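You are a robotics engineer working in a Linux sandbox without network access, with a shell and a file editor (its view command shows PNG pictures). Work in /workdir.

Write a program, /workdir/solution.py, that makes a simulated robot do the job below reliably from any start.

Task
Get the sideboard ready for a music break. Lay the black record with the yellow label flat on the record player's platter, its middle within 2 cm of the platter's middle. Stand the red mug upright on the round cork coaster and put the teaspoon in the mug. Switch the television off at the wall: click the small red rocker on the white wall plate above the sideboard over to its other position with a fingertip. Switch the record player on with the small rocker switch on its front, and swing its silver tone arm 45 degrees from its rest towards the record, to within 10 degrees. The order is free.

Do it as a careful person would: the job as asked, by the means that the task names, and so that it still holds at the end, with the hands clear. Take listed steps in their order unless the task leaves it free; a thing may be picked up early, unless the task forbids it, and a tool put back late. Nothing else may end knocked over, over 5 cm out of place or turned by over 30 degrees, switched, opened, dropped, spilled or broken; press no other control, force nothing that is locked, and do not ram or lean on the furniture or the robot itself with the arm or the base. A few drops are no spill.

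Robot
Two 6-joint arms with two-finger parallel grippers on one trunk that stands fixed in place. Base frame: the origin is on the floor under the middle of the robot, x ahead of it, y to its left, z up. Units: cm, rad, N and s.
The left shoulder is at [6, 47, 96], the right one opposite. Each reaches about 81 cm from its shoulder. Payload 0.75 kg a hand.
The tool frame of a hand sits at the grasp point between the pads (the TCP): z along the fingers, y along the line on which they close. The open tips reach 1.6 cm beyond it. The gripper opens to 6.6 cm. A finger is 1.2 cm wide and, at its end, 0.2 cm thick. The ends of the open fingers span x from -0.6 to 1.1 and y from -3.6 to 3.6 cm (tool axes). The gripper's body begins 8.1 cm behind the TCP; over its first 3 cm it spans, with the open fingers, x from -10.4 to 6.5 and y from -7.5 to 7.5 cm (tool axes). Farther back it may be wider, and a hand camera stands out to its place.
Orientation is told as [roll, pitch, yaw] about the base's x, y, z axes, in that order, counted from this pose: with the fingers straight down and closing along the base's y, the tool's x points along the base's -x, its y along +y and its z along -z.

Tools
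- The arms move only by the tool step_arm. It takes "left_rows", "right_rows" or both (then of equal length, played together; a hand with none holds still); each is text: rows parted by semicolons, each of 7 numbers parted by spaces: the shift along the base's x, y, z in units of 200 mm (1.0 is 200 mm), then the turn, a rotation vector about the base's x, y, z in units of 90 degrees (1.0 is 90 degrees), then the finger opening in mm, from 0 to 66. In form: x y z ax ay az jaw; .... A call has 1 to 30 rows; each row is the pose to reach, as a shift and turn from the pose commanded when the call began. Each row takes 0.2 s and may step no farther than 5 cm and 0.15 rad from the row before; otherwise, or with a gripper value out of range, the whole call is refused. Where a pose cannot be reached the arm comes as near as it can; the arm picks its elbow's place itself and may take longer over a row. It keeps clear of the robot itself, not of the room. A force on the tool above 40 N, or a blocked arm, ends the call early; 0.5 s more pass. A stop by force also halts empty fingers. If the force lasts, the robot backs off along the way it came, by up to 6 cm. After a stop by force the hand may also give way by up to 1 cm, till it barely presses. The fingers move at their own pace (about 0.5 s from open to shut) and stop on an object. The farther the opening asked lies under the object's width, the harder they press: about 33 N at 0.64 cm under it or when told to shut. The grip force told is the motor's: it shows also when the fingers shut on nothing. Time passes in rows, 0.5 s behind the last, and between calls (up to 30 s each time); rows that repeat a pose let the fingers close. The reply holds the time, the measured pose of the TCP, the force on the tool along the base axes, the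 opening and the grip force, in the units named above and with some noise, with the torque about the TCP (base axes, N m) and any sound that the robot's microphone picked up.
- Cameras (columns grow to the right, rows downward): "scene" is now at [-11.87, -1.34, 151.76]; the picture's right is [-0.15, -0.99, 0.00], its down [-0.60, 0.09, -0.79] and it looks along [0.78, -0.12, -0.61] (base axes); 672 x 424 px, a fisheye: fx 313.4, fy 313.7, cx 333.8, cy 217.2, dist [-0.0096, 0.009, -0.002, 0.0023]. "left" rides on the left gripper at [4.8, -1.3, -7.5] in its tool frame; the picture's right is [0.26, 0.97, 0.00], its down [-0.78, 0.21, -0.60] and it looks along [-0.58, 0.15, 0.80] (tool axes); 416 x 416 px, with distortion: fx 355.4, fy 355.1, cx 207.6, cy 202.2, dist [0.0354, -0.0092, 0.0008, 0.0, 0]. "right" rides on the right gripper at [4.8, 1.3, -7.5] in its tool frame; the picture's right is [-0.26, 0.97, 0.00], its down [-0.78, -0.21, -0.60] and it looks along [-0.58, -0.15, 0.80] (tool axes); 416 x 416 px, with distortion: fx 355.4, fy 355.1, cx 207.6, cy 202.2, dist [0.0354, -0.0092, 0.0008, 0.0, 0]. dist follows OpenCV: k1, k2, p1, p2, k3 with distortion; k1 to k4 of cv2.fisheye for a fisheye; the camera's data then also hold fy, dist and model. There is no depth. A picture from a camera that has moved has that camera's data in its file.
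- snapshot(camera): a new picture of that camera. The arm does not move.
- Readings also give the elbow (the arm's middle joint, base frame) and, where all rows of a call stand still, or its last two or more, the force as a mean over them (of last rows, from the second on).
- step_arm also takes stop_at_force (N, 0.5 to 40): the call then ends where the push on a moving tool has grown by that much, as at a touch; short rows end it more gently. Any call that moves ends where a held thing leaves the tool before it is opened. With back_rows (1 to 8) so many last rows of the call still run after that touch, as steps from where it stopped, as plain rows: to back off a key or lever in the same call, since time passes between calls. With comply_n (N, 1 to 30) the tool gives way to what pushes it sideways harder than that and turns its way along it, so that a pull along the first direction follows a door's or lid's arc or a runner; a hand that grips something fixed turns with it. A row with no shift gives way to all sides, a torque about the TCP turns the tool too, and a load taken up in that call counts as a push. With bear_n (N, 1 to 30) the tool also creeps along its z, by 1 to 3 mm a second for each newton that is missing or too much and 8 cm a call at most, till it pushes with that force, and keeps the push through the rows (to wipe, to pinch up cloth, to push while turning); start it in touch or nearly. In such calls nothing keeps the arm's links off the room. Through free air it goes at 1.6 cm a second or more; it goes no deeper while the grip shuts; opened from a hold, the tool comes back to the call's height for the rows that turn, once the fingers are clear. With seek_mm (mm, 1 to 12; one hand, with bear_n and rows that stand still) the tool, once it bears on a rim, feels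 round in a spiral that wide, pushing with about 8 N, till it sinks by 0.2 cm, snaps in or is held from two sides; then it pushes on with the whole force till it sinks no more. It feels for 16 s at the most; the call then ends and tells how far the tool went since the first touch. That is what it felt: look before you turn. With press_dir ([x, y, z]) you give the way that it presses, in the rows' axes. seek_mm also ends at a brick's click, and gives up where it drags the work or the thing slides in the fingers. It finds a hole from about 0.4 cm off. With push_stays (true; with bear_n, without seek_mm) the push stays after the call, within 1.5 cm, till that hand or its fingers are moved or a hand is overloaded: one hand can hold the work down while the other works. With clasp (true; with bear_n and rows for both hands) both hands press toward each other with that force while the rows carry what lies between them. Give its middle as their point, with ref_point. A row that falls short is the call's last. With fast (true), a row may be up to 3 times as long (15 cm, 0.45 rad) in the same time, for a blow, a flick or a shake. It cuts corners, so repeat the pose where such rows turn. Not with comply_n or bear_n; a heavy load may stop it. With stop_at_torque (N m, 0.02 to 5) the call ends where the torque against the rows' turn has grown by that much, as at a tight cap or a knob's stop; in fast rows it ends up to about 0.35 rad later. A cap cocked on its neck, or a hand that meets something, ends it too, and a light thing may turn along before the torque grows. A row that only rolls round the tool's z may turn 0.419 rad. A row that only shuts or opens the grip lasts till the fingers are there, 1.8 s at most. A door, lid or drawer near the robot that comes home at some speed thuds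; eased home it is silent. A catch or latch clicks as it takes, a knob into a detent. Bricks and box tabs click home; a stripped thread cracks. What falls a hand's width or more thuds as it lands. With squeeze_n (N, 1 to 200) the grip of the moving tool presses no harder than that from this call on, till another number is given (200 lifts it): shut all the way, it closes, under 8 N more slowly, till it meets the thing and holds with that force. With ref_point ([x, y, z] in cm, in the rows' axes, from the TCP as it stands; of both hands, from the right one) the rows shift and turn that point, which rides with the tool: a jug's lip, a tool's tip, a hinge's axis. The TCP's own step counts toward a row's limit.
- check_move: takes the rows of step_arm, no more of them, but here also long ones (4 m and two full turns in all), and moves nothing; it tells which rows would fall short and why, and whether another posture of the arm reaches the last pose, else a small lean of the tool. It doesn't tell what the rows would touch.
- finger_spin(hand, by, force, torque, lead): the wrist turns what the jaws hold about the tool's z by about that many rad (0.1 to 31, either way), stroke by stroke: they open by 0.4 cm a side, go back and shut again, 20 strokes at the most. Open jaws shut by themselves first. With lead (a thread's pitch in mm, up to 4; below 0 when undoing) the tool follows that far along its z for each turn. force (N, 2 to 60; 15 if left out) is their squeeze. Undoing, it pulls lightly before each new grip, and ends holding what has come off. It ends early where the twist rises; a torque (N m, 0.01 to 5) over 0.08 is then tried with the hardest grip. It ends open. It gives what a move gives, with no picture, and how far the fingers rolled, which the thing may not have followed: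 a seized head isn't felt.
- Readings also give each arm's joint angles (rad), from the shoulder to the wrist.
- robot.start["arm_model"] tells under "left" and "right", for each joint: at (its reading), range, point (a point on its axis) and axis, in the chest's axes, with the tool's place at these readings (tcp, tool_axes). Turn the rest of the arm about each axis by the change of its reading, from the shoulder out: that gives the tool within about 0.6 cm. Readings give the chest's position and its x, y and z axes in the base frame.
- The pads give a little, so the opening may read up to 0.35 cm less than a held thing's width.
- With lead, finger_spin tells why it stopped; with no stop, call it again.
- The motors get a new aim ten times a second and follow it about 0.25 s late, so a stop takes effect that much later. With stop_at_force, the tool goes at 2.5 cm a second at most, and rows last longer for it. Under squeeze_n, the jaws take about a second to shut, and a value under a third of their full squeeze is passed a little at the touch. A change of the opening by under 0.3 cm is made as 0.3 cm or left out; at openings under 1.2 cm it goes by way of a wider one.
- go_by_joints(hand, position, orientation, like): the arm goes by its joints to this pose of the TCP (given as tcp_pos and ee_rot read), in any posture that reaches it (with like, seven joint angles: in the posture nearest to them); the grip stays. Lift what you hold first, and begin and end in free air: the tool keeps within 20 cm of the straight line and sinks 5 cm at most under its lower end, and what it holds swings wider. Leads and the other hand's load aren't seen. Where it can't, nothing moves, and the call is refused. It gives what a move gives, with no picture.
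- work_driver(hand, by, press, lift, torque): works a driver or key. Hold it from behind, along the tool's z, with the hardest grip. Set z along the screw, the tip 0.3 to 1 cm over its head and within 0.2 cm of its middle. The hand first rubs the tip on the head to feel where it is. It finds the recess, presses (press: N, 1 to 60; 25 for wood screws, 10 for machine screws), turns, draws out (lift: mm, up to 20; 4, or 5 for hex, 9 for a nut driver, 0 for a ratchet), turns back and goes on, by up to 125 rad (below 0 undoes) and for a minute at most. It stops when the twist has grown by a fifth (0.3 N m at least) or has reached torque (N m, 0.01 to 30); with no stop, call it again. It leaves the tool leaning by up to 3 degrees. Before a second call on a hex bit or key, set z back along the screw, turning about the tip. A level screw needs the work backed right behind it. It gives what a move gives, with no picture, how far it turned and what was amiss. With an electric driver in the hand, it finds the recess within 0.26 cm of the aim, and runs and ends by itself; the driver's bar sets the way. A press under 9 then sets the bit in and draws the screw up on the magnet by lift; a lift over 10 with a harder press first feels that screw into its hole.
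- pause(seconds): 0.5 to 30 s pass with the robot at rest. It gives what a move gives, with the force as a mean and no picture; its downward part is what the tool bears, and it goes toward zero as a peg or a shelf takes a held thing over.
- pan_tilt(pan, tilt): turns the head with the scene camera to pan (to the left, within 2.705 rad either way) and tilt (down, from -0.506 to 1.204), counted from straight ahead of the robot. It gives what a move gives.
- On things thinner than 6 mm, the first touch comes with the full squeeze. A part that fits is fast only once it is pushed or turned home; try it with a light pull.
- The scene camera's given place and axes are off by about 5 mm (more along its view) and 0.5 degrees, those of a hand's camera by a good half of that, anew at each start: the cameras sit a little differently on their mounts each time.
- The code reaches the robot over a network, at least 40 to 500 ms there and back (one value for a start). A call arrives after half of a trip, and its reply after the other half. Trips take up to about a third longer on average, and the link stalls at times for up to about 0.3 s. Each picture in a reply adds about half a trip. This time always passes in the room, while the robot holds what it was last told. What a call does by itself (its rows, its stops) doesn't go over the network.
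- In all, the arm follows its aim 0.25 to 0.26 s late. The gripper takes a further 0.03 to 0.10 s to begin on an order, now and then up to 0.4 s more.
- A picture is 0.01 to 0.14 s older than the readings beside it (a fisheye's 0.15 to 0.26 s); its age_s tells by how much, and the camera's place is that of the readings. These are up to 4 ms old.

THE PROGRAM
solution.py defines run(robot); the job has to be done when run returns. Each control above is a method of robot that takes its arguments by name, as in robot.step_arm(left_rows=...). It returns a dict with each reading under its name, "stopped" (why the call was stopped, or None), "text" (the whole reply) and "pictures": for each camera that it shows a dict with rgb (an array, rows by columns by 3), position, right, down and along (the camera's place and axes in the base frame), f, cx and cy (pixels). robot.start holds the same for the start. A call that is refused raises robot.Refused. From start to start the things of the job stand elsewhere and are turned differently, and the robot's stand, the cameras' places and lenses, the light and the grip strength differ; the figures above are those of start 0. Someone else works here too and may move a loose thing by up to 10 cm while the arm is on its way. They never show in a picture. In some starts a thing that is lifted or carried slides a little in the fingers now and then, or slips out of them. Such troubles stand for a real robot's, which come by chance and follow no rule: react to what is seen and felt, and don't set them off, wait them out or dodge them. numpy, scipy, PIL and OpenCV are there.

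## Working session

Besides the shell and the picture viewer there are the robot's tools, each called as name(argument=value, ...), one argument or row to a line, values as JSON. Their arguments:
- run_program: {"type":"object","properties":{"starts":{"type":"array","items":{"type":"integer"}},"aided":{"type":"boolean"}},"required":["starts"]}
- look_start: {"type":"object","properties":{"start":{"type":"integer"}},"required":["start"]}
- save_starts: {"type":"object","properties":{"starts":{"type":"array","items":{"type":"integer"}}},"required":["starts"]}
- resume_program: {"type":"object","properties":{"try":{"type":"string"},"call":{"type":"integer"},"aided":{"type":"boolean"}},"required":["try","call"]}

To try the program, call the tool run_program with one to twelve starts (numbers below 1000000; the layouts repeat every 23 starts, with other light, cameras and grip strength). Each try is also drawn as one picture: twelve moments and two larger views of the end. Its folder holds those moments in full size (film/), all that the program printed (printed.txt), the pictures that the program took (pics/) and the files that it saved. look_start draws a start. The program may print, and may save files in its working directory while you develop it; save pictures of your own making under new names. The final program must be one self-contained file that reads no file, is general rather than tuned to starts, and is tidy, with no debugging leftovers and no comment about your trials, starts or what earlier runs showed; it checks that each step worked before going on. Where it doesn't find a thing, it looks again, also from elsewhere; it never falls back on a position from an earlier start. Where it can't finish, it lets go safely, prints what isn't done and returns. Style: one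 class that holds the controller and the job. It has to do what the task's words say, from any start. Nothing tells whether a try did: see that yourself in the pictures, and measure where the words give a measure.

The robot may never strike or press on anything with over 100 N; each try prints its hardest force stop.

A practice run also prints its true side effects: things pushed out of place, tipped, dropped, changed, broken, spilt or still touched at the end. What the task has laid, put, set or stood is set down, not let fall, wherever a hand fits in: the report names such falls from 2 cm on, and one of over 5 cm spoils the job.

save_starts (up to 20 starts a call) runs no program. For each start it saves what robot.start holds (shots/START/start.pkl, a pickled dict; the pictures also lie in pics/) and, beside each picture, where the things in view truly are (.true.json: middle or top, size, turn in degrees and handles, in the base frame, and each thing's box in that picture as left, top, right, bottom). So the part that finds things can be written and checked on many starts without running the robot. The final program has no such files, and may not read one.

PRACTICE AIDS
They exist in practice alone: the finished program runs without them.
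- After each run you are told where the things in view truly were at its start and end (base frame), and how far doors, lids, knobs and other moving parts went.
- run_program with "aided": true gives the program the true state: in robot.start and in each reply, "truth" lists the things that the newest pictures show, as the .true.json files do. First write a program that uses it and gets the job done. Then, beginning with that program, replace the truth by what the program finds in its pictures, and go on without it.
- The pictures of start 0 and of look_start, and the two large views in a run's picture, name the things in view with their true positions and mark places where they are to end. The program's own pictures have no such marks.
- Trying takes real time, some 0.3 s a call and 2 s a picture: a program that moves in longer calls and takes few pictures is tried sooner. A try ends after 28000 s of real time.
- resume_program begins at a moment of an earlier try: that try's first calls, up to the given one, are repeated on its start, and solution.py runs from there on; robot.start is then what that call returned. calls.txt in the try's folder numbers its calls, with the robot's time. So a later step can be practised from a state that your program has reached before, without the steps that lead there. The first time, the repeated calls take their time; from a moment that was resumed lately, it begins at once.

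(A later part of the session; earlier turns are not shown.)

```bash
cd /workdir; mkdir -p dev; cat > dev/tab.py <<'E'
import json,pickle,numpy as np
for s in range(40):
    d=pickle.load(open(f'shots/{s}/start.pkl','rb'))
    T={t['name']:t for t in json.load(open(f'shots/{s}/pics/000_scene.true.json'))['things']}
    print('---',s, 'L',d['left_tcp_pos'],'R',d['right_tcp_pos'],'head',d['head pan, tilt'],d['chest position'], d['pictures']['scene']['position'])
    for n,t in T.items():
        if n=='record player platter':continue
        print('   ',n,t.get('centre'),t.get('size',''),t.get('yaw',''),t.get('foot_top_z',''),t.get('handles',''),t.get('axis',''),t.get('pivot',''),t.get('now',''))
E
python3 dev/tab.py | head -260
```

```text
--- 0 L [28.56, 5.09, 106.03] R [28.03, -21.67, 112.4] head [-0.15, 0.658] [-0.01, -0.0, 96.01] [-11.87  -1.34 151.76]
    sea songs record [60.0, -31.0, 78.1] [17.2, 17.2, 0.2] 90.0 [78.0, 78.2]    
    red mug [40.6, -42.8, 73.5] [11.3, 8.0, 9.0] -25.0 [69.0, 78.0] [[45.1, -44.9, 73.9]]   
    cork coaster [65.4, -14.0, 69.3] [9.4, 9.4, 0.6] 93.0 [69.0, 69.6]    
    teaspoon [40.6, -33.0, 69.3] [2.4, 13.0, 0.7] -102.0 [69.0, 69.7]    
    television fused spur switch [75.4, -29.3, 96.8]    [[75.0, -29.3, 96.7]] [0.0, -1.0, 0.0] [75.5, -29.3, 96.8] 12.0
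    record player switch [38.9, 0.0, 72.4]    [[38.5, 0.0, 72.5]] [0.0, -1.0, 0.0] [39.0, 0.0, 72.4] -12.0
    tone arm [50.9, 0.0, 77.7]    [[45.4, 0.0, 79.3]] [0.0, 0.0, -1.0] [60.9, 0.0, 77.0] 0.0
    platter [52.4, 16.0, 75.8]     [0.0, 0.0, 1.0] [52.4, 16.0, 75.2] 0.0
    record player [52.4, 12.0, 72.9] [34.0, 26.0, 7.8] -90.0 [69.0, 76.8]    
--- 1 L [28.41, 6.02, 106.13] R [31.79, -27.27, 112.35] head [-0.157, 0.866] [-0.01, -0.01, 96.0] [-12.83  -1.25 149.99]
    sea songs record [65.0, -36.0, 78.1] [17.2, 17.2, 0.2] 90.0 [78.0, 78.2]    
    red mug [48.8, -35.6, 73.5] [11.3, 8.0, 9.0] -68.0 [69.0, 78.0] [[50.7, -40.2, 73.9]]   
    cork coaster [61.9, -19.8, 69.3] [9.4, 9.4, 0.6] 51.0 [69.0, 69.6]    
    teaspoon [45.6, -20.9, 69.3] [2.4, 13.0, 0.7] -75.0 [69.0, 69.7]    
    record player switch [43.9, -5.0, 72.4]    [[43.5, -5.0, 72.5]] [0.0, -1.0, 0.0] [44.0, -5.0, 72.4] -12.0
    tone arm [55.9, -5.0, 77.7]    [[50.4, -5.0, 79.3]] [0.0, 0.0, -1.0] [65.9, -5.0, 77.0] 0.0
    platter [57.4, 11.0, 75.8]     [0.0, 0.0, 1.0] [57.4, 11.0, 75.2] 0.0
    record player [57.4, 7.0, 72.9] [34.0, 26.0, 7.8] -90.0 [69.0, 76.8]    
--- 2 L [31.16, 16.86, 106.23] R [35.15, -68.82, 104.83] head [-0.25, 0.995] [-0.01, -0.01, 96.0] [-13.73  -1.78 149.02]
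    sea songs record [60.0, -11.0, 78.1] [17.2, 17.2, 0.2] 90.0 [78.0, 78.2]    
    red mug [38.6, -29.3, 73.5] [11.3, 8.0, 9.0] -176.0 [69.0, 78.0] [[33.6, -29.6, 73.9]]   
    cork coaster [62.3, 8.1, 69.3] [9.4, 9.4, 0.6] 82.0 [69.0, 69.6]    
    teaspoon [44.4, -7.4, 69.3] [2.4, 13.0, 0.7] 23.0 [69.0, 69.7]    
    record player switch [38.9, 20.0, 72.4]    [[38.5, 20.0, 72.5]] [0.0, -1.0, 0.0] [39.0, 20.0, 72.4] -12.0
    tone arm [50.9, 20.0, 77.7]    [[45.4, 20.0, 79.3]] [0.0, 0.0, -1.0] [60.9, 20.0, 77.0] 0.0
    tuning dial [47.4, -45.0, 73.5]    [[47.1, -45.0, 73.5]] [1.0, 0.0, 0.0] [48.9, -45.0, 73.5] 0.0
    platter [52.4, 36.0, 75.8]     [0.0, 0.0, 1.0] [52.4, 36.0, 75.2] 0.0
    record player [52.4, 32.0, 72.9] [34.0, 26.0, 7.8] -90.0 [69.0, 76.8]    
--- 3 L [29.0, 0.03, 105.99] R [33.73, -24.76, 110.7] head [0.103, 0.993] [-0.01, -0.02, 95.98] [-13.53   0.74 149.03]
    sea songs record [60.0, -31.0, 78.1] [17.2, 17.2, 0.2] 90.0 [78.0, 78.2]    
    red mug [39.5, -50.4, 73.5] [11.3, 8.0, 9.0] -7.0 [69.0, 78.0] [[44.5, -51.0, 73.9]]   
    cork coaster [51.9, -11.9, 69.3] [9.4, 9.4, 0.6] 4.0 [69.0, 69.6]    
    teaspoon [44.8, -25.1, 69.3] [2.4, 13.0, 0.7] -52.0 [69.0, 69.7]    
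    television fused spur switch [75.4, -29.3, 96.8]    [[75.0, -29.3, 96.7]] [0.0, -1.0, 0.0] [75.5, -29.3, 96.8] 12.0
    record player switch [38.9, 0.0, 72.4]    [[38.5, 0.0, 72.5]] [0.0, -1.0, 0.0] [39.0, 0.0, 72.4] -12.0
    tone arm [50.9, 0.0, 77.7]    [[45.4, 0.0, 79.3]] [0.0, 0.0, -1.0] [60.9, 0.0, 77.0] 0.0
    platter [52.4, 16.0, 75.8]     [0.0, 0.0, 1.0] [52.4, 16.0, 75.2] 0.0
    record player [52.4, 12.0, 72.9] [34.0, 26.0, 7.8] -90.0 [69.0, 76.8]    
--- 4 L [28.99, 1.35, 106.0] R [35.85, -31.26, 111.2] head [-0.365, 0.56] [-0.01, -0.02, 96.0] [-12.05  -3.3  152.65]
    sea songs record [60.0, -31.0, 78.1] [17.2, 17.2, 0.2] 90.0 [78.0, 78.2]    
    red mug [40.2, -45.8, 73.5] [11.3, 8.0, 9.0] 53.0 [69.0, 78.0] [[43.2, -41.8, 73.9]]   
    cork coaster [51.6, -15.5, 69.3] [9.4, 9.4, 0.6] -157.0 [69.0, 69.6]    
    teaspoon [44.8, -27.3, 69.3] [2.4, 13.0, 0.7] -113.0 [69.0, 69.7]    
    television fused spur switch [75.4, -29.3, 96.8]    [[75.0, -29.3, 96.7]] [0.0, -1.0, 0.0] [75.5, -29.3, 96.8] 12.0
    record player switch [38.9, 0.0, 72.4]    [[38.5, 0.0, 72.5]] [0.0, -1.0, 0.0] [39.0, 0.0, 72.4] -12.0
    tone arm [50.9, 0.0, 77.7]    [[45.4, 0.0, 79.3]] [0.0, 0.0, -1.0] [60.9, 0.0, 77.0] 0.0
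    platter [52.4, 16.0, 75.8]     [0.0, 0.0, 1.0] [52.4, 16.0, 75.2] 0.0
    record player [52.4, 12.0, 72.9] [34.0, 26.0, 7.8] -90.0 [69.0, 76.8]    
--- 5 L [29.05, 0.32, 105.96] R [27.26, -22.61, 114.34] head [-0.478, 0.627] [-0.0, 0.03, 95.99] [-12.67  -4.17 152.04]
    sea songs record [60.0, -31.0, 78.1] [17.2, 17.2, 0.2] 90.0 [78.0, 78.2]    
    red mug [41.5, -46.3, 73.5] [11.3, 8.0, 9.0] -91.0 [69.0, 78.0] [[41.4, -51.3, 73.9]]   
    cork coaster [52.3, -14.7, 69.3] [9.4, 9.4, 0.6] 147.0 [69.0, 69.6]    
    teaspoon [40.9, -35.1, 69.3] [2.4, 13.0, 0.7] -98.0 [69.0, 69.7]    
    television fused spur switch [75.4, -29.3, 96.8]    [[75.0, -29.3, 96.7]] [0.0, -1.0, 0.0] [75.5, -29.3, 96.8] 12.0
    record player switch [38.9, 0.0, 72.4]    [[38.5, 0.0, 72.5]] [0.0, -1.0, 0.0] [39.0, 0.0, 72.4] -12.0
    tone arm [50.9, 0.0, 77.7]    [[45.4, 0.0, 79.3]] [0.0, 0.0, -1.0] [60.9, 0.0, 77.0] 0.0
    platter [52.4, 16.0, 75.8]     [0.0, 0.0, 1.0] [52.4, 16.0, 75.2] 0.0
    record player [52.4, 12.0, 72.9] [34.0, 26.0, 7.8] -90.0 [69.0, 76.8]    
--- 6 L [28.98, 2.04, 105.97] R [32.03, -26.96, 110.42] head [-0.616, 0.923] [0.0, -0.01, 96.0] [-14.47  -4.41 149.54]
    sea songs record [65.0, -31.0, 78.1] [17.2, 17.2, 0.2] 90.0 [78.0, 78.2]    
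    red mug [46.8, -41.7, 73.5] [11.3, 8.0, 9.0] -88.0 [69.0, 78.0] [[47.0, -46.7, 73.9]]   
    cork coaster [58.3, -15.3, 69.3] [9.4, 9.4, 0.6] 39.0 [69.0, 69.6]    
    teaspoon [45.8, -26.6, 69.3] [2.4, 13.0, 0.7] 3.0 [69.0, 69.7]    
    television fused spur switch [80.4, -29.3, 96.8]    [[80.0, -29.3, 96.7]] [0.0, -1.0, 0.0] [80.5, -29.3, 96.8] 12.0
    record player switch [43.9, 0.0, 72.4]    [[43.5, 0.0, 72.5]] [0.0, -1.0, 0.0] [44.0, 0.0, 72.4] -12.0
    tone arm [55.9, 0.0, 77.7]    [[50.4, 0.0, 79.3]] [0.0, 0.0, -1.0] [65.9, 0.0, 77.0] 0.0
    platter [57.4, 16.0, 75.8]     [0.0, 0.0, 1.0] [57.4, 16.0, 75.2] 0.0
--- 7 L [28.7, 4.19, 108.64] R [28.3, -21.35, 112.57] head [-0.679, 0.969] [0.01, -0.01, 95.99] [-14.97  -4.63 149.21]
    sea songs record [65.0, -31.0, 78.1] [17.2, 17.2, 0.2] 90.0 [78.0, 78.2]    
    red mug [45.0, -46.4, 73.5] [11.3, 8.0, 9.0] -134.0 [69.0, 78.0] [[41.6, -50.0, 73.9]]   
    cork coaster [63.4, -13.6, 69.3] [9.4, 9.4, 0.6] -66.0 [69.0, 69.6]    
    teaspoon [45.8, -29.2, 69.3] [2.4, 13.0, 0.7] 39.0 [69.0, 69.7]    
    television fused spur switch [80.4, -29.3, 96.8]    [[80.0, -29.3, 96.7]] [0.0, -1.0, 0.0] [80.5, -29.3, 96.8] 12.0
    record player switch [43.9, 0.0, 72.4]    [[43.5, 0.0, 72.5]] [0.0, -1.0, 0.0] [44.0, 0.0, 72.4] -12.0
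    tone arm [55.9, 0.0, 77.7]    [[50.4, 0.0, 79.3]] [0.0, 0.0, -1.0] [65.9, 0.0, 77.0] 0.0
--- 8 L [28.84, 3.11, 106.0] R [30.36, -28.88, 115.64] head [0.033, 0.805] [0.01, 0.0, 96.01] [-12.42   0.28 150.5 ]
    sea songs record [60.0, -31.0, 78.1] [17.2, 17.2, 0.2] 90.0 [78.0, 78.2]    
    red mug [41.3, -42.5, 73.5] [11.3, 8.0, 9.0] 1.0 [69.0, 78.0] [[46.3, -42.4, 73.9]]   
    cork coaster [52.4, -15.5, 69.3] [9.4, 9.4, 0.6] 5.0 [69.0, 69.6]    
    teaspoon [40.5, -30.7, 69.3] [2.4, 13.0, 0.7] -91.0 [69.0, 69.7]    
    television fused spur switch [75.4, -29.3, 96.8]    [[75.0, -29.3, 96.7]] [0.0, -1.0, 0.0] [75.5, -29.3, 96.8] 12.0
    record player switch [38.9, 0.0, 72.4]    [[38.5, 0.0, 72.5]] [0.0, -1.0, 0.0] [39.0, 0.0, 72.4] -12.0
    tone arm [50.9, 0.0, 77.7]    [[45.4, 0.0, 79.3]] [0.0, 0.0, -1.0] [60.9, 0.0, 77.0] 0.0
    platter [52.4, 16.0, 75.8]     [0.0, 0.0, 1.0] [52.4, 16.0, 75.2] 0.0
    record player [52.4, 12.0, 72.9] [34.0, 26.0, 7.8] -90.0 [69.0, 76.8]    
--- 9 L [28.02, 7.47, 110.36] R [34.83, -28.69, 110.23] head [-0.056, 0.607] [-0.01, 0.0, 95.98] [-11.6   -0.51 152.22]
    sea songs record [60.0, -31.0, 78.1] [17.2, 17.2, 0.2] 90.0 [78.0, 78.2]    
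    red mug [39.6, -32.1, 73.5] [11.3, 8.0, 9.0] 146.0 [69.0, 78.0] [[35.5, -29.3, 73.9]]   
    cork coaster [60.6, -19.1, 69.3] [9.4, 9.4, 0.6] -73.0 [69.0, 69.6]    
    teaspoon [45.3, -13.6, 69.3] [2.4, 13.0, 0.7] 64.0 [69.0, 69.7]    
    television fused spur switch [75.4, -29.3, 96.8]    [[75.0, -29.3, 96.7]] [0.0, -1.0, 0.0] [75.5, -29.3, 96.8] 12.0
    record player switch [38.9, 0.0, 72.4]    [[38.5, 0.0, 72.5]] [0.0, -1.0, 0.0] [39.0, 0.0, 72.4] -12.0
    tone arm [50.9, 0.0, 77.7]    [[45.4, 0.0, 79.3]] [0.0, 0.0, -1.0] [60.9, 0.0, 77.0] 0.0
    platter [52.4, 16.0, 75.8]     [0.0, 0.0, 1.0] [52.4, 16.0, 75.2] 0.0
--- 10 L [28.8, 3.01, 106.02] R [31.71, -27.38, 113.86] head [-0.009, 0.817] [-0.01, -0.01, 96.0] [-1.247e+01 -7.000e-02  1.504e+02]
    sea songs record [60.0, -31.0, 78.1] [17.2, 17.2, 0.2] 90.0 [78.0, 78.2]    
    red mug [38.3, -47.8, 73.5] [11.3, 8.0, 9.0] -85.0 [69.0, 78.0] [[38.7, -52.8, 73.9]]   
    cork coaster [62.8, -12.9, 69.3] [9.4, 9.4, 0.6] -135.0 [69.0, 69.6]    
    teaspoon [47.6, -24.4, 69.3] [2.4, 13.0, 0.7] 179.0 [69.0, 69.7]    
    television fused spur switch [75.4, -29.3, 96.8]    [[75.0, -29.3, 96.7]] [0.0, -1.0, 0.0] [75.5, -29.3, 96.8] 12.0
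    record player switch [38.9, 0.0, 72.4]    [[38.5, 0.0, 72.5]] [0.0, -1.0, 0.0] [39.0, 0.0, 72.4] -12.0
    tone arm [50.9, 0.0, 77.7]    [[45.4, 0.0, 79.3]] [0.0, 0.0, -1.0] [60.9, 0.0, 77.0] 0.0
    platter [52.4, 16.0, 75.8]     [0.0, 0.0, 1.0] [52.4, 16.0, 75.2] 0.0
    record player [52.4, 12.0, 72.9] [34.0, 26.0, 7.8] -90.0 [69.0, 76.8]    
--- 11 L [28.99, 0.96, 105.97] R [34.65, -32.31, 106.25] head [0.103, 1.157] [-0.02, 0.01, 96.01] [-14.69   0.62 147.94]
    sea songs record [60.0, -31.0, 78.1] [17.2, 17.2, 0.2] 90.0 [78.0, 78.2]    
    red mug [37.5, -47.3, 73.5] [11.3, 8.0, 9.0] -94.0 [69.0, 78.0] [[37.1, -52.3, 73.9]]   
    cork coaster [65.6, -13.1, 69.3] [9.4, 9.4, 0.6] 48.0 [69.0, 69.6]    
    teaspoon [38.3, -26.5, 69.3] [2.4, 13.0, 0.7] -146.0 [69.0, 69.7]    
    television fused spur switch [75.4, -29.3, 96.8]    [[75.0, -29.3, 96.7]] [0.0, -1.0, 0.0] [75.5, -29.3, 96.8] 12.0
    record player switch [38.9, 0.0, 72.4]    [[38.5, 0.0, 72.5]] [0.0, -1.0, 0.0] [39.0, 0.0, 72.4] -12.0
    tone arm [50.9, 0.0, 77.7]    [[45.4, 0.0, 79.3]] [0.0, 0.0, -1.0] [60.9, 0.0, 77.0] 0.0
    platter [52.4, 16.0, 75.8]     [0.0, 0.0, 1.0] [52.4, 16.0, 75.2] 0.0
    record player [52.4, 12.0, 72.9] [34.0, 26.0, 7.8] -90.0 [69.0, 76.8]    
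    jar candle [60.0, -31.0, 73.5] [8.0, 8.0, 9.0] 90.0 [69.0, 78.0]    
    radio [54.4, -56.0, 85.5] [26.0, 11.0, 33.1] -90.0 [69.0, 102.1]    
    volume dial [47.4, -59.0, 73.5]    [[47.1, -59.0, 73.5]] [1.0, 0.0, 0.0] [48.9, -59.0, 73.5] 0.0
    house blend capsule [40.0, -58.0, 70.3] [3.3, 3.5, 2.6] 90.0 [69.0, 71.6]    
--- 12 L [28.86, 3.06, 106.01] R [28.63, -20.85, 113.19] head [-0.253, 1.028] [0.01, -0.01, 96.01] [-13.95  -1.75 148.78]
    sea songs record [60.0, -31.0, 78.1] [17.2, 17.2, 0.2] 90.0 [78.0, 78.2]    
    red mug [39.3, -45.4, 73.5] [11.3, 8.0, 9.0] -165.0 [69.0, 78.0] [[34.5, -46.7, 73.9]]   
    cork coaster [57.6, -20.3, 69.3] [9.4, 9.4, 0.6] 99.0 [69.0, 69.6]    
    teaspoon [44.3, -21.1, 69.3] [2.4, 13.0, 0.7] 82.0 [69.0, 69.7]    
    television fused spur switch [75.4, -29.3, 96.8]    [[75.0, -29.3, 96.7]] [0.0, -1.0, 0.0] [75.5, -29.3, 96.8] 12.0
    record player switch [38.9, 0.0, 72.4]    [[38.5, 0.0, 72.5]] [0.0, -1.0, 0.0] [39.0, 0.0, 72.4] -12.0
    tone arm [50.9, 0.0, 77.7]    [[45.4, 0.0, 79.3]] [0.0, 0.0, -1.0] [60.9, 0.0, 77.0] 0.0
    platter [52.4, 16.0, 75.8]     [0.0, 0.0, 1.0] [52.4, 16.0, 75.2] 0.0
    record player [52.4, 12.0, 72.9] [34.0, 26.0, 7.8] -90.0 [69.0, 76.8]    
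--- 13 L [28.81, 2.9, 105.99] R [29.93, -18.9, 109.84] head [0.26, 1.201] [0.01, 0.0, 96.03] [-15.18   1.47 147.68]
    sea songs record [60.0, -31.0, 78.1] [17.2, 17.2, 0.2] 90.0 [78.0, 78.2]    
    red mug [43.5, -35.1, 73.5] [11.3, 8.0, 9.0] -172.0 [69.0, 78.0] [[38.6, -35.8, 73.9]]   
    cork coaster [63.3, -13.8, 69.3] [9.4, 9.4, 0.6] 9.0 [69.0, 69.6]    
    teaspoon [45.4, -24.9, 69.3] [2.4, 13.0, 0.7] 118.0 [69.0, 69.7]    
    television fused spur switch [75.4, -29.3, 96.8]    [[75.0, -29.3, 96.7]] [0.0, -1.0, 0.0] [75.5, -29.3, 96.8] 12.0
    record player switch [38.9, 0.0, 72.4]    [[38.5, 0.0, 72.5]] [0.0, -1.0, 0.0] [39.0, 0.0, 72.4] -12.0
    tone arm [50.9, 0.0, 77.7]    [[45.4, 0.0, 79.3]] [0.0, 0.0, -1.0] [60.9, 0.0, 77.0] 0.0
    platter [52.4, 16.0, 75.8]     [0.0, 0.0, 1.0] [52.4, 16.0, 75.2] 0.0
    record player [52.4, 12.0, 72.9] [34.0, 26.0, 7.8] -90.0 [69.0, 76.8]    
--- 14 L [28.95, 2.05, 106.06] R [31.87, -27.15, 113.0] head [0.176, 1.045] [0.0, 0.0, 96.0] [-13.95   1.21 148.66]
    sea songs record [60.0, -31.0, 78.1] [17.2, 17.2, 0.2] 90.0 [78.0, 78.2]    
    red mug [39.6, -43.2, 73.5] [11.3, 8.0, 9.0] -21.0 [69.0, 78.0] [[44.3, -44.9, 73.9]]   
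    cork coaster [61.7, -17.4, 69.3] [9.4, 9.4, 0.6] 122.0 [69.0, 69.6]    
    teaspoon [48.1, -16.0, 69.3] [2.4, 13.0, 0.7] -174.0 [69.0, 69.7]    
    television fused spur switch [75.4, -29.3, 96.8]    [[75.0, -29.3, 96.7]] [0.0, -1.0, 0.0] [75.5, -29.3, 96.8] 12.0
    record player switch [38.9, 0.0, 72.4]    [[38.5, 0.0, 72.5]] [0.0, -1.0, 0.0] [39.0, 0.0, 72.4] -12.0
    tone arm [50.9, 0.0, 77.7]    [[45.4, 0.0, 79.3]] [0.0, 0.0, -1.0] [60.9, 0.0, 77.0] 0.0
    platter [52.4, 16.0, 75.8]     [0.0, 0.0, 1.0] [52.4, 16.0, 75.2] 0.0
    record player [52.4, 12.0, 72.9] [34.0, 26.0, 7.8] -90.0 [69.0, 76.8]    
--- 15 L [28.3, 6.35, 106.16] R [33.56, -30.01, 106.3] head [-0.445, 0.738] [0.0, -0.01, 95.99] [-12.93  -3.71 151.06]
    sea songs record [65.0, -31.0, 78.1] [17.2, 17.2, 0.2] 90.0 [78.0, 78.2]    
    red mug [46.1, -46.2, 73.5] [11.3, 8.0, 9.0] -166.0 [69.0, 78.0] [[41.3, -47.4, 73.9]]   
    cork coaster [63.1, -12.6, 69.3] [9.4, 9.4, 0.6] 7.0 [69.0, 69.6]    
    teaspoon [43.0, -31.4, 69.3] [2.4, 13.0, 0.7] -151.0 [69.0, 69.7]    
    record player switch [43.9, 0.0, 72.4]    [[43.5, 0.0, 72.5]] [0.0, -1.0, 0.0] [44.0, 0.0, 72.4] -12.0
    tone arm [55.9, 0.0, 77.7]    [[50.4, 0.0, 79.3]] [0.0, 0.0, -1.0] [65.9, 0.0, 77.0] 0.0
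    platter [57.4, 16.0, 75.8]     [0.0, 0.0, 1.0] [57.4, 16.0, 75.2] 0.0
    record player [57.4, 12.0, 72.9] [34.0, 26.0, 7.8] -90.0 [69.0, 76.8]    
--- 16 L [28.83, 3.44, 106.07] R [32.45, -31.01, 113.44] head [-0.291, 1.096] [0.01, -0.01, 95.99] [-14.47  -1.87 148.33]
    sea songs record [60.0, -31.0, 78.1] [17.2, 17.2, 0.2] 90.0 [78.0, 78.2]    
    red mug [38.1, -47.0, 73.5] [11.3, 8.0, 9.0] -98.0 [69.0, 78.0] [[37.4, -51.9, 73.9]]   
    cork coaster [56.4, -16.7, 69.3] [9.4, 9.4, 0.6] -161.0 [69.0, 69.6]    
    teaspoon [46.1, -27.2, 69.3] [2.4, 13.0, 0.7] 13.0 [69.0, 69.7]    
    television fused spur switch [75.4, -29.3, 96.8]    [[75.0, -29.3, 96.7]] [0.0, -1.0, 0.0] [75.5, -29.3, 96.8] 12.0
    record player switch [38.9, 0.0, 72.4]    [[38.5, 0.0, 72.5]] [0.0, -1.0, 0.0] [39.0, 0.0, 72.4] -12.0
    tone arm [50.9, 0.0, 77.7]    [[45.4, 0.0, 79.3]] [0.0, 0.0, -1.0] [60.9, 0.0, 77.0] 0.0
    platter [52.4, 16.0, 75.8]     [0.0, 0.0, 1.0] [52.4, 16.0, 75.2] 0.0
    record player [52.4, 12.0, 72.9] [34.0, 26.0, 7.8] -90.0 [69.0, 76.8]    
--- 17 L [28.23, 6.56, 106.13] R [30.71, -17.69, 108.64] head [0.309, 0.833] [0.01, -0.01, 96.0] [-12.95   2.48 150.26]
    sea songs record [60.0, -26.0, 78.1] [17.2, 17.2, 0.2] 90.0 [78.0, 78.2]    
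    red mug [39.8, -32.9, 73.5] [11.3, 8.0, 9.0] -42.0 [69.0, 78.0] [[43.5, -36.2, 73.9]]   
    cork coaster [65.1, -12.8, 69.3] [9.4, 9.4, 0.6] -151.0 [69.0, 69.6]    
    teaspoon [46.5, -16.3, 69.3] [2.4, 13.0, 0.7] -128.0 [69.0, 69.7]    
    record player switch [38.9, 5.0, 72.4]    [[38.5, 5.0, 72.5]] [0.0, -1.0, 0.0] [39.0, 5.0, 72.4] -12.0
    tone arm [50.9, 5.0, 77.7]    [[45.4, 5.0, 79.3]] [0.0, 0.0, -1.0] [60.9, 5.0, 77.0] 0.0
    platter [52.4, 21.0, 75.8]     [0.0, 0.0, 1.0] [52.4, 21.0, 75.2] 0.0
    record player [52.4, 17.0, 72.9] [34.0, 26.0, 7.8] -90.0 [69.0, 76.8]    
--- 18 L [29.0, 1.27, 106.0] R [29.59, -19.48, 112.28] head [-0.538, 0.721] [-0.02, -0.01, 95.99] [-13.25  -4.44 151.21]
    sea songs record [60.0, -31.0, 78.1] [17.2, 17.2, 0.2] 90.0 [78.0, 78.2]    
    red mug [40.8, -42.4, 73.5] [11.3, 8.0, 9.0] -164.0 [69.0, 78.0] [[36.1, -43.8, 73.9]]   
    cork coaster [66.8, -19.6, 69.3] [9.4, 9.4, 0.6] -73.0 [69.0, 69.6]    
    teaspoon [40.2, -19.2, 69.3] [2.4, 13.0, 0.7] -39.0 [69.0, 69.7]    
    television fused spur switch [75.4, -29.3, 96.8]    [[75.0, -29.3, 96.7]] [0.0, -1.0, 0.0] [75.5, -29.3, 96.8] 12.0
    record player switch [38.9, 0.0, 72.4]    [[38.5, 0.0, 72.5]] [0.0, -1.0, 0.0] [39.0, 0.0, 72.4] -12.0
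    tone arm [50.9, 0.0, 77.7]    [[45.4, 0.0, 79.3]] [0.0, 0.0, -1.0] [60.9, 0.0, 77.0] 0.0
    platter [52.4, 16.0, 75.8]     [0.0, 0.0, 1.0] [52.4, 16.0, 75.2] 0.0
    record player [52.4, 12.0, 72.9] [34.0, 26.0, 7.8] -90.0 [69.0, 76.8]    
--- 19 L [28.98, 2.19, 105.96] R [27.31, -22.61, 114.62] head [-0.068, 0.887] [-0.01, -0.01, 96.01] [-12.86  -0.54 149.83]
    sea songs record [60.0, -31.0, 78.1] [17.2, 17.2, 0.2] 90.0 [78.0, 78.2]    
    red mug [40.3, -43.9, 73.5] [11.3, 8.0, 9.0] -121.0 [69.0, 78.0] [[37.7, -48.2, 73.9]]   
    cork coaster [62.7, -18.1, 69.3] [9.4, 9.4, 0.6] 73.0 [69.0, 69.6]    
    teaspoon [40.3, -16.5, 69.3] [2.4, 13.0, 0.7] 14.0 [69.0, 69.7]    
    television fused spur switch [75.4, -29.3, 96.8]    [[75.0, -29.3, 96.7]] [0.0, -1.0, 0.0] [75.5, -29.3, 96.8] 12.0
    record player switch [38.9, 0.0, 72.4]    [[38.5, 0.0, 72.5]] [0.0, -1.0, 0.0] [39.0, 0.0, 72.4] -12.0
    tone arm [50.9, 0.0, 77.7]    [[45.4, 0.0, 79.3]] [0.0, 0.0, -1.0] [60.9, 0.0, 77.0] 0.0
    platter [52.4, 16.0, 75.8]     [0.0, 0.0, 1.0] [52.4, 16.0, 75.2] 0.0
    record player [52.4, 12.0, 72.9] [34.0, 26.0, 7.8] -90.0 [69.0, 76.8]    
--- 20 L [28.76, 3.8, 106.05] R [20.39, -69.68, 111.47] head [-0.106, 0.976] [-0.01, -0.0, 95.98] [-13.42  -0.77 149.16]
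    sea songs record [65.0, -31.0, 78.1] [17.2, 17.2, 0.2] 90.0 [78.0, 78.2]    
    red mug [45.6, -38.8, 73.5] [11.3, 8.0, 9.0] 104.0 [69.0, 78.0] [[44.4, -34.0, 73.9]]   
    cork coaster [59.4, -18.6, 69.3] [9.4, 9.4, 0.6] -70.0 [69.0, 69.6]    
    teaspoon [44.7, -22.4, 69.3] [2.4, 13.0, 0.7] 142.0 [69.0, 69.7]    
    record player switch [43.9, 0.0, 72.4]    [[43.5, 0.0, 72.5]] [0.0, -1.0, 0.0] [44.0, 0.0, 72.4] -12.0
    tone arm [55.9, 0.0, 77.7]    [[50.4, 0.0, 79.3]] [0.0, 0.0, -1.0] [65.9, 0.0, 77.0] 0.0
    platter [57.4, 16.0, 75.8]     [0.0, 0.0, 1.0] [57.4, 16.0, 75.2] 0.0
    record player [57.4, 12.0, 72.9] [34.0, 26.0, 7.8] -90.0 [69.0, 76.8]    
--- 21 L [28.53, 5.45, 106.09] R [30.03, -18.69, 112.57] head [0.003, 1.124] [0.01, -0.01, 95.99] [-1.4400e+01  3.0000e-02  1.4814e+02]
    sea songs record [60.0, -26.0, 78.1] [17.2, 17.2, 0.2] 90.0 [78.0, 78.2]    
    red mug [39.4, -40.4, 73.5] [11.3, 8.0, 9.0] -47.0 [69.0, 78.0] [[42.8, -44.0, 73.9]]   
    cork coaster [59.7, -14.9, 69.3] [9.4, 9.4, 0.6] -176.0 [69.0, 69.6]    
    teaspoon [44.6, -20.7, 69.3] [2.4, 13.0, 0.7] -137.0 [69.0, 69.7]    
    television fused spur switch [75.4, -24.3, 96.8]    [[75.0, -24.3, 96.7]] [0.0, -1.0, 0.0] [75.5, -24.3, 96.8] 12.0
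    record player switch [38.9, 5.0, 72.4]    [[38.5, 5.0, 72.5]] [0.0, -1.0, 0.0] [39.0, 5.0, 72.4] -12.0
    tone arm [50.9, 5.0, 77.7]    [[45.4, 5.0, 79.3]] [0.0, 0.0, -1.0] [60.9, 5.0, 77.0] 0.0
    platter [52.4, 21.0, 75.8]     [0.0, 0.0, 1.0] [52.4, 21.0, 75.2] 0.0
    record player [52.4, 17.0, 72.9] [34.0, 26.0, 7.8] -90.0 [69.0, 76.8]    
--- 22 L [27.98, 7.86, 108.39] R [38.19, -30.66, 108.46] head [-0.37, 1.161] [0.02, 0.01, 96.01] [-15.09  -2.18 147.92]
    sea songs record [60.0, -26.0, 78.1] [17.2, 17.2, 0.2] 90.0 [78.0, 78.2]    
    red mug [40.0, -38.9, 73.5] [11.3, 8.0, 9.0] 113.0 [69.0, 78.0] [[38.1, -34.3, 73.9]]   
    cork coaster [52.3, -7.4, 69.3] [9.4, 9.4, 0.6] 75.0 [69.0, 69.6]    
    teaspoon [47.3, -23.1, 69.3] [2.4, 13.0, 0.7] 71.0 [69.0, 69.7]    
    television fused spur switch [75.4, -24.3, 96.8]    [[75.0, -24.3, 96.7]] [0.0, -1.0, 0.0] [75.5, -24.3, 96.8] 12.0
    record player switch [38.9, 5.0, 72.4]    [[38.5, 5.0, 72.5]] [0.0, -1.0, 0.0] [39.0, 5.0, 72.4] -12.0
    tone arm [50.9, 5.0, 77.7]    [[45.4, 5.0, 79.3]] [0.0, 0.0, -1.0] [60.9, 5.0, 77.0] 0.0
    radio [54.4, -51.0, 85.5] [26.0, 11.0, 33.1] -90.0 [69.0, 102.1]    
    jar candle [60.0, -26.0, 73.5] [8.0, 8.0, 9.0] 90.0 [69.0, 78.0]    
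    platter [52.4, 21.0, 75.8]     [0.0, 0.0, 1.0] [52.4, 21.0, 75.2] 0.0
    volume dial [47.4, -54.0, 73.5]    [[47.1, -54.0, 73.5]] [1.0, 0.0, 0.0] [48.9, -54.0, 73.5] 0.0
    record player [52.4, 17.0, 72.9] [34.0, 26.0, 7.8] -90.0 [69.0, 76.8]    
    house blend capsule [40.0, -53.0, 70.3] [3.3, 3.5, 2.6] 90.0 [69.0, 71.6]    
--- 23 L [28.99, 0.4, 105.94] R [27.17, -22.75, 116.46] head [-0.548, 0.92] [0.0, -0.01, 95.99] [-14.16  -3.99 149.58]
    sea songs record [60.0, -31.0, 78.1] [17.2, 17.2, 0.2] 90.0 [78.0, 78.2]    
    red mug [40.6, -42.8, 73.5] [11.3, 8.0, 9.0] -25.0 [69.0, 78.0] [[45.1, -44.9, 73.9]]   
    cork coaster [65.4, -14.0, 69.3] [9.4, 9.4, 0.6] 93.0 [69.0, 69.6]    
    teaspoon [40.6, -33.0, 69.3] [2.4, 13.0, 0.7] -102.0 [69.0, 69.7]    
    television fused spur switch [75.4, -29.3, 96.8]    [[75.0, -29.3, 96.7]] [0.0, -1.0, 0.0] [75.5, -29.3, 96.8] 12.0
    record player switch [38.9, 0.0, 72.4]    [[38.5, 0.0, 72.5]] [0.0, -1.0, 0.0] [39.0, 0.0, 72.4] -12.0
    tone arm [50.9, 0.0, 77.7]    [[45.4, 0.0, 79.3]] [0.0, 0.0, -1.0] [60.9, 0.0, 77.0] 0.0
    platter [52.4, 16.0, 75.8]     [0.0, 0.0, 1.0] [52.4, 16.0, 75.2] 0.0
    record player [52.4, 12.0, 72.9] [34.0, 26.0, 7.8] -90.0 [69.0, 76.8]    
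--- 24 L [28.88, 3.15, 106.06] R [31.46, -27.67, 114.38] head [-0.436, 1.065] [-0.02, -0.01, 96.0] [-14.61  -2.84 148.54]
    sea songs record [65.0, -36.0, 78.1] [17.2, 17.2, 0.2] 90.0 [78.0, 78.2]    
    red mug [48.8, -35.6, 73.5] [11.3, 8.0, 9.0] -68.0 [69.0, 78.0] [[50.7, -40.2, 73.9]]   
    cork coaster [61.9, -19.8, 69.3] [9.4, 9.4, 0.6] 51.0 [69.0, 69.6]    
    teaspoon [45.6, -20.9, 69.3] [2.4, 13.0, 0.7] -75.0 [69.0, 69.7]    
    television fused spur switch [80.4, -34.3, 96.8]    [[80.0, -34.3, 96.7]] [0.0, -1.0, 0.0] [80.5, -34.3, 96.8] 12.0
    record player switch [43.9, -5.0, 72.4]    [[43.5, -5.0, 72.5]] [0.0, -1.0, 0.0] [44.0, -5.0, 72.4] -12.0
    tone arm [55.9, -5.0, 77.7]    [[50.4, -5.0, 79.3]] [0.0, 0.0, -1.0] [65.9, -5.0, 77.0] 0.0
    platter [57.4, 11.0, 75.8]     [0.0, 0.0, 1.0] [57.4, 11.0, 75.2] 0.0
    record player [57.4, 7.0, 72.9] [34.0, 26.0, 7.8] -90.0 [69.0, 76.8]    
--- 25 L [31.11, 16.97, 108.67] R [35.15, -68.83, 104.91] head [0.393, 0.737] [-0.0, 0.01, 95.99] [-12.74   3.3  151.07]
    sea songs record [60.0, -11.0, 78.1] [17.2, 17.2, 0.2] 90.0 [78.0, 78.2]    
    red mug [38.6, -29.3, 73.5] [11.3, 8.0, 9.0] -176.0 [69.0, 78.0] [[33.6, -29.6, 73.9]]   
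    cork coaster [62.3, 8.1, 69.3] [9.4, 9.4, 0.6] 82.0 [69.0, 69.6]    
    teaspoon [44.4, -7.4, 69.3] [2.4, 13.0, 0.7] 23.0 [69.0, 69.7]    
    record player switch [38.9, 20.0, 72.4]    [[38.5, 20.0, 72.5]] [0.0, -1.0, 0.0] [39.0, 20.0, 72.4] -12.0
    tone arm [50.9, 20.0, 77.7]    [[45.4, 20.0, 79.3]] [0.0, 0.0, -1.0] [60.9, 20.0, 77.0] 0.0
    tuning dial [47.4, -45.0, 73.5]    [[47.1, -45.0, 73.5]] [1.0, 0.0, 0.0] [48.9, -45.0, 73.5] 0.0
    platter [52.4, 36.0, 75.8]     [0.0, 0.0, 1.0] [52.4, 36.0, 75.2] 0.0
    television button [70.9, -44.0, 110.5]    [[70.7, -44.0, 110.5]] [1.0, 0.0, 0.0]  -0.0Traceback (most recent call last):
  File "/workdir/dev/tab.py", line 8, in <module>
    print('   ',n,t.get('centre'),t.get('size',''),t.get('yaw',''),t.get('foot_top_z',''),t.get('handles',''),t.get('axis',''),t.get('pivot',''),t.get('now',''))
    ~~~~~^^^^^^^^^^^^^^^^^^^^^^^^^^^^^^^^^^^^^^^^^^^^^^^^^^^^^^^^^^^^^^^^^^^^^^^^^^^^^^^^^^^^^^^^^^^^^^^^^^^^^^^^^^^^^^^^^^^^^^^^^^^^^^^^^^^^^^^^^^^^^^^^^^^^^^^^
BrokenPipeError: [Errno 32] Broken pipe
```

```bash
cd /workdir; cat > dev/mont.py <<'E'
import pickle,numpy as np,cv2
for k in range(4):
    ims=[]
    for s in range(k*6,k*6+6):
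        d=pickle.load(open(f'shots/{s}/start.pkl','rb'))
        im=d['pictures']['scene']['rgb'][:,:,::-1].copy()
        cv2.putText(im,str(s),(5,25),0,0.8,(0,255,0),2)
        ims.append(im)
    cv2.imwrite(f'dev/m{k}.png',np.vstack([np.hstack(ims[i:i+2]) for i in (0,2,4)]))
E
python3 dev/mont.py
```

```text
(no output)
```

View /workdir/dev/m0.png

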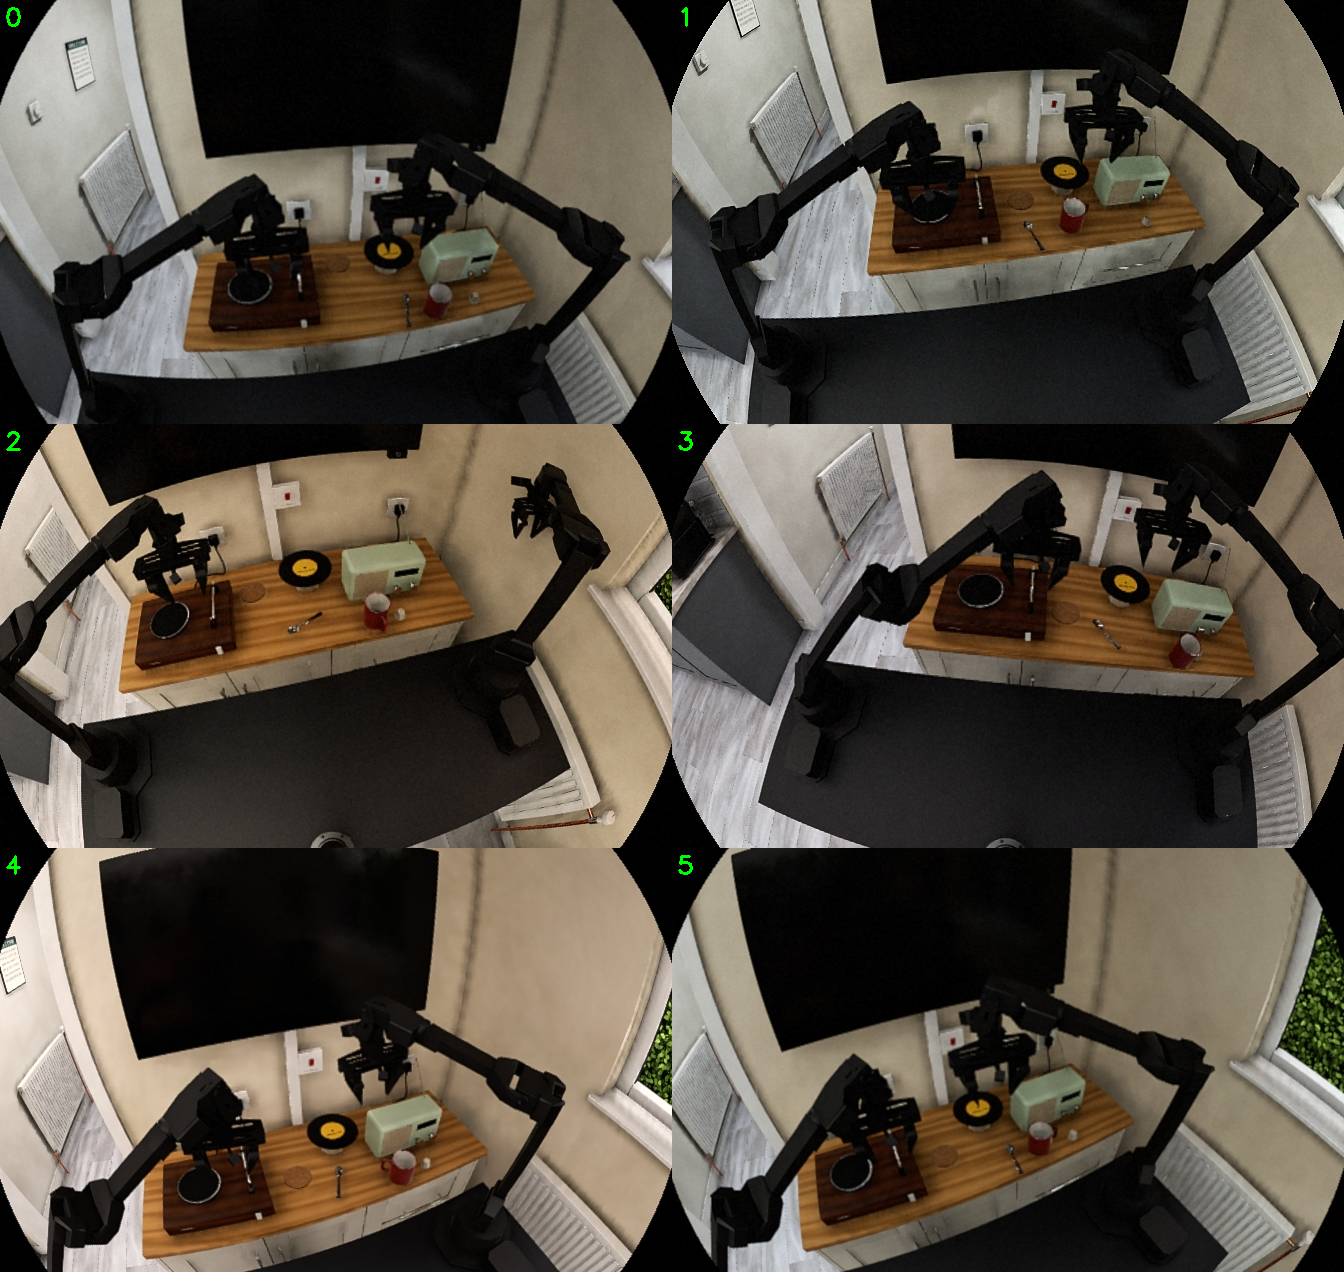

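View /workdir/dev/m1.png

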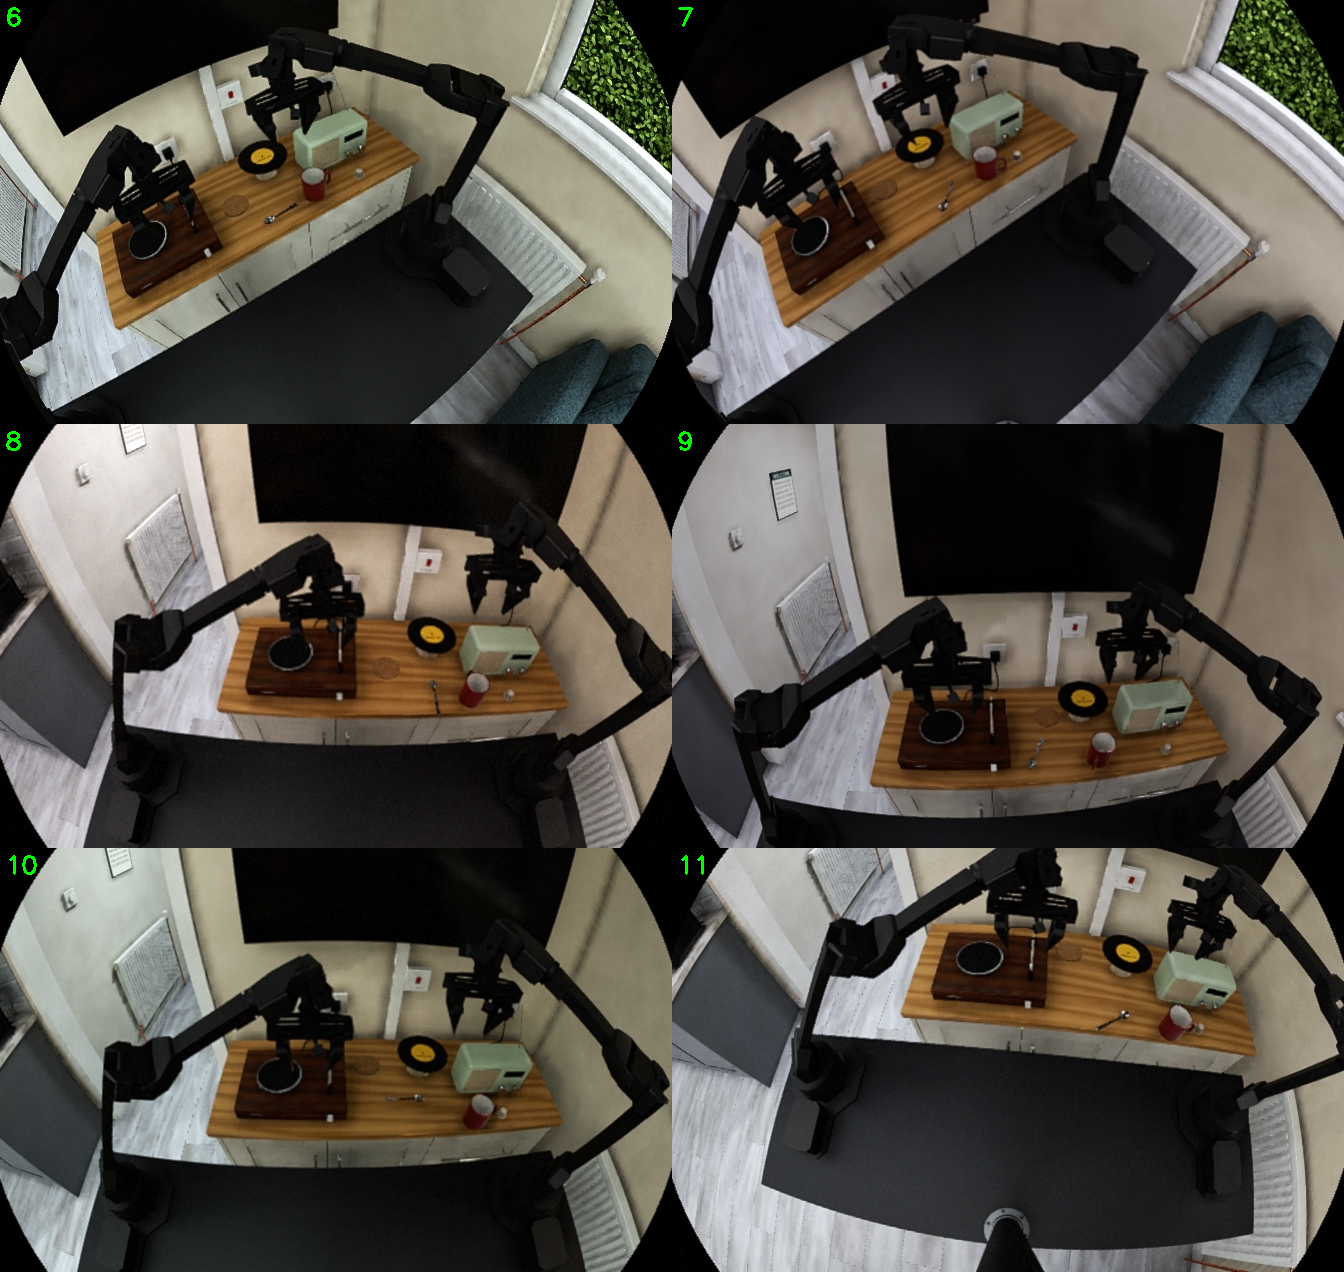

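```bash
cd /workdir; cat > dev/kin.py <<'E'
import numpy as np, cv2, pickle, time
from scipy.spatial.transform import Rotation as Rot
R0=np.diag([-1.,1,-1])
def rot_of(rpy): return Rot.from_euler('xyz',rpy).as_matrix()@R0
def rpy_of(R): return Rot.from_matrix(R@R0).as_euler('xyz')
def rv(v): return Rot.from_rotvec(v).as_matrix()
def logR(R): return Rot.from_matrix(R).as_rotvec()
def Rz(a): c,s=np.cos(a),np.sin(a); return np.array([[c,-s,0],[s,c,0],[0,0,1.]])
def Ry(a): c,s=np.cos(a),np.sin(a); return np.array([[c,0,s],[0,1.,0],[-s,0,c]])
def Rx(a): c,s=np.cos(a),np.sin(a); return np.array([[1.,0,0],[0,c,-s],[0,s,c]])
def tool(az,tilt,roll=0):
    "fingers tilted by tilt from straight down toward azimuth az; roll about the fingers"
    return Rz(az)@Ry(-tilt)@R0@Rz(roll)
def poe(m,q,chest=np.array([0,0,96.])):
    p=np.array(m['tcp'],float);R=np.array(m['tool_axes']).T
    for i in range(6,-1,-1):
        a=np.array(m['axis'][i],float)
        if not a.any(): continue
        Q=rv(a/np.linalg.norm(a)*(q[i]-m['at'][i]));c=np.array(m['point'][i])
        p=c+Q@(p-c);R=Q@R
    return p+chest,R
E
cat > dev/x1.py <<'E'
LOG=[]
def run(robot):
    st=robot.start
    last=[st]
    def rec(name,r,show=False):
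        LOG.append((name,r)); last[0]=r
        if show: print('==',name,list(r.keys()),list(r.get('pictures',{}).keys())); print(r['text'][:1500])
        return r
    def go(h,p,R,jaw=66,show=False):
        p=np.array(p,float)
        r=last[0]; p0=np.array(r[h+'_tcp_pos']);Ra=rot_of(r[h+'_ee_rot'])
        w=logR(R@Ra.T); d=p-p0
        n=int(max(2,np.ceil(np.linalg.norm(d)/3),np.ceil(np.linalg.norm(w)/0.12)))
        rows='; '.join(' '.join('%.4f'%v for v in [*(d*k/n/20),*(w*k/n/(np.pi/2)),jaw]) for k in range(1,n+1))
        if show:
            c=robot.check_move(**{h+'_rows':rows}); print('check',c)
        r=rec('step',robot.step_arm(**{h+'_rows':rows}),show)
        print(h,'err',np.round(np.array(r[h+'_tcp_pos'])-p,2),np.round(np.degrees(logR(rot_of(r[h+'_ee_rot'])@R.T)),1),'F',r[h+'_ft_force'],r['stopped'],r[h+'_joint angles'],'t',r['t'])
        return r
    LOG.append(('start',st))
    print([k for k in dir(robot) if not k.startswith('_')])
    rec('pan',robot.pan_tilt(pan=-0.15,tilt=0.85),True)
    go('right',[25,-70,105],tool(-0.7,0.3),show=True)
    go('left',[25,60,105],tool(0.5,0.3))
    rec('snap',robot.snapshot(camera='scene'),True)
    rec('pause',robot.pause(seconds=0.5),True)
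    r=robot.go_by_joints(hand='right',position=[40,-33,95],orientation=[0,0,0]); rec('gbj',r,True)
    def snap(h): rec('snap',robot.snapshot(camera=h))
    snap('right')
    go('right',[39,-31,84],tool(0,0)); snap('right')
    go('right',[39,-30,75],tool(1.57,0.0),jaw=40); snap('right')
    go('right',[39,-30,90],tool(1.57,0.0),jaw=0); snap('right')
    go('right',[52,-30,92],tool(0.3,0.3)); snap('right')
    go('right',[68,-29.3,97],tool(0.3,1.3),jaw=0); snap('right')
    go('right',[40,-40,105],tool(0.3,0.3)); 
    go('left',[40,25,100],tool(-0.5,0.3)); snap('left')
    go('left',[48,16,86],tool(-0.5,0.3)); snap('left')
    go('left',[44,5,88],tool(-1.2,0.3)); snap('left')
    go('left',[33,2,88],tool(-0.5,0.5),jaw=0); snap('left')
    go('left',[34,1,77],tool(-0.5,0.5),jaw=0); snap('left')
    pickle.dump(LOG,open('log.pkl','wb'))
E
cat dev/kin.py dev/x1.py > solution.py
```

```text
(no output)
```

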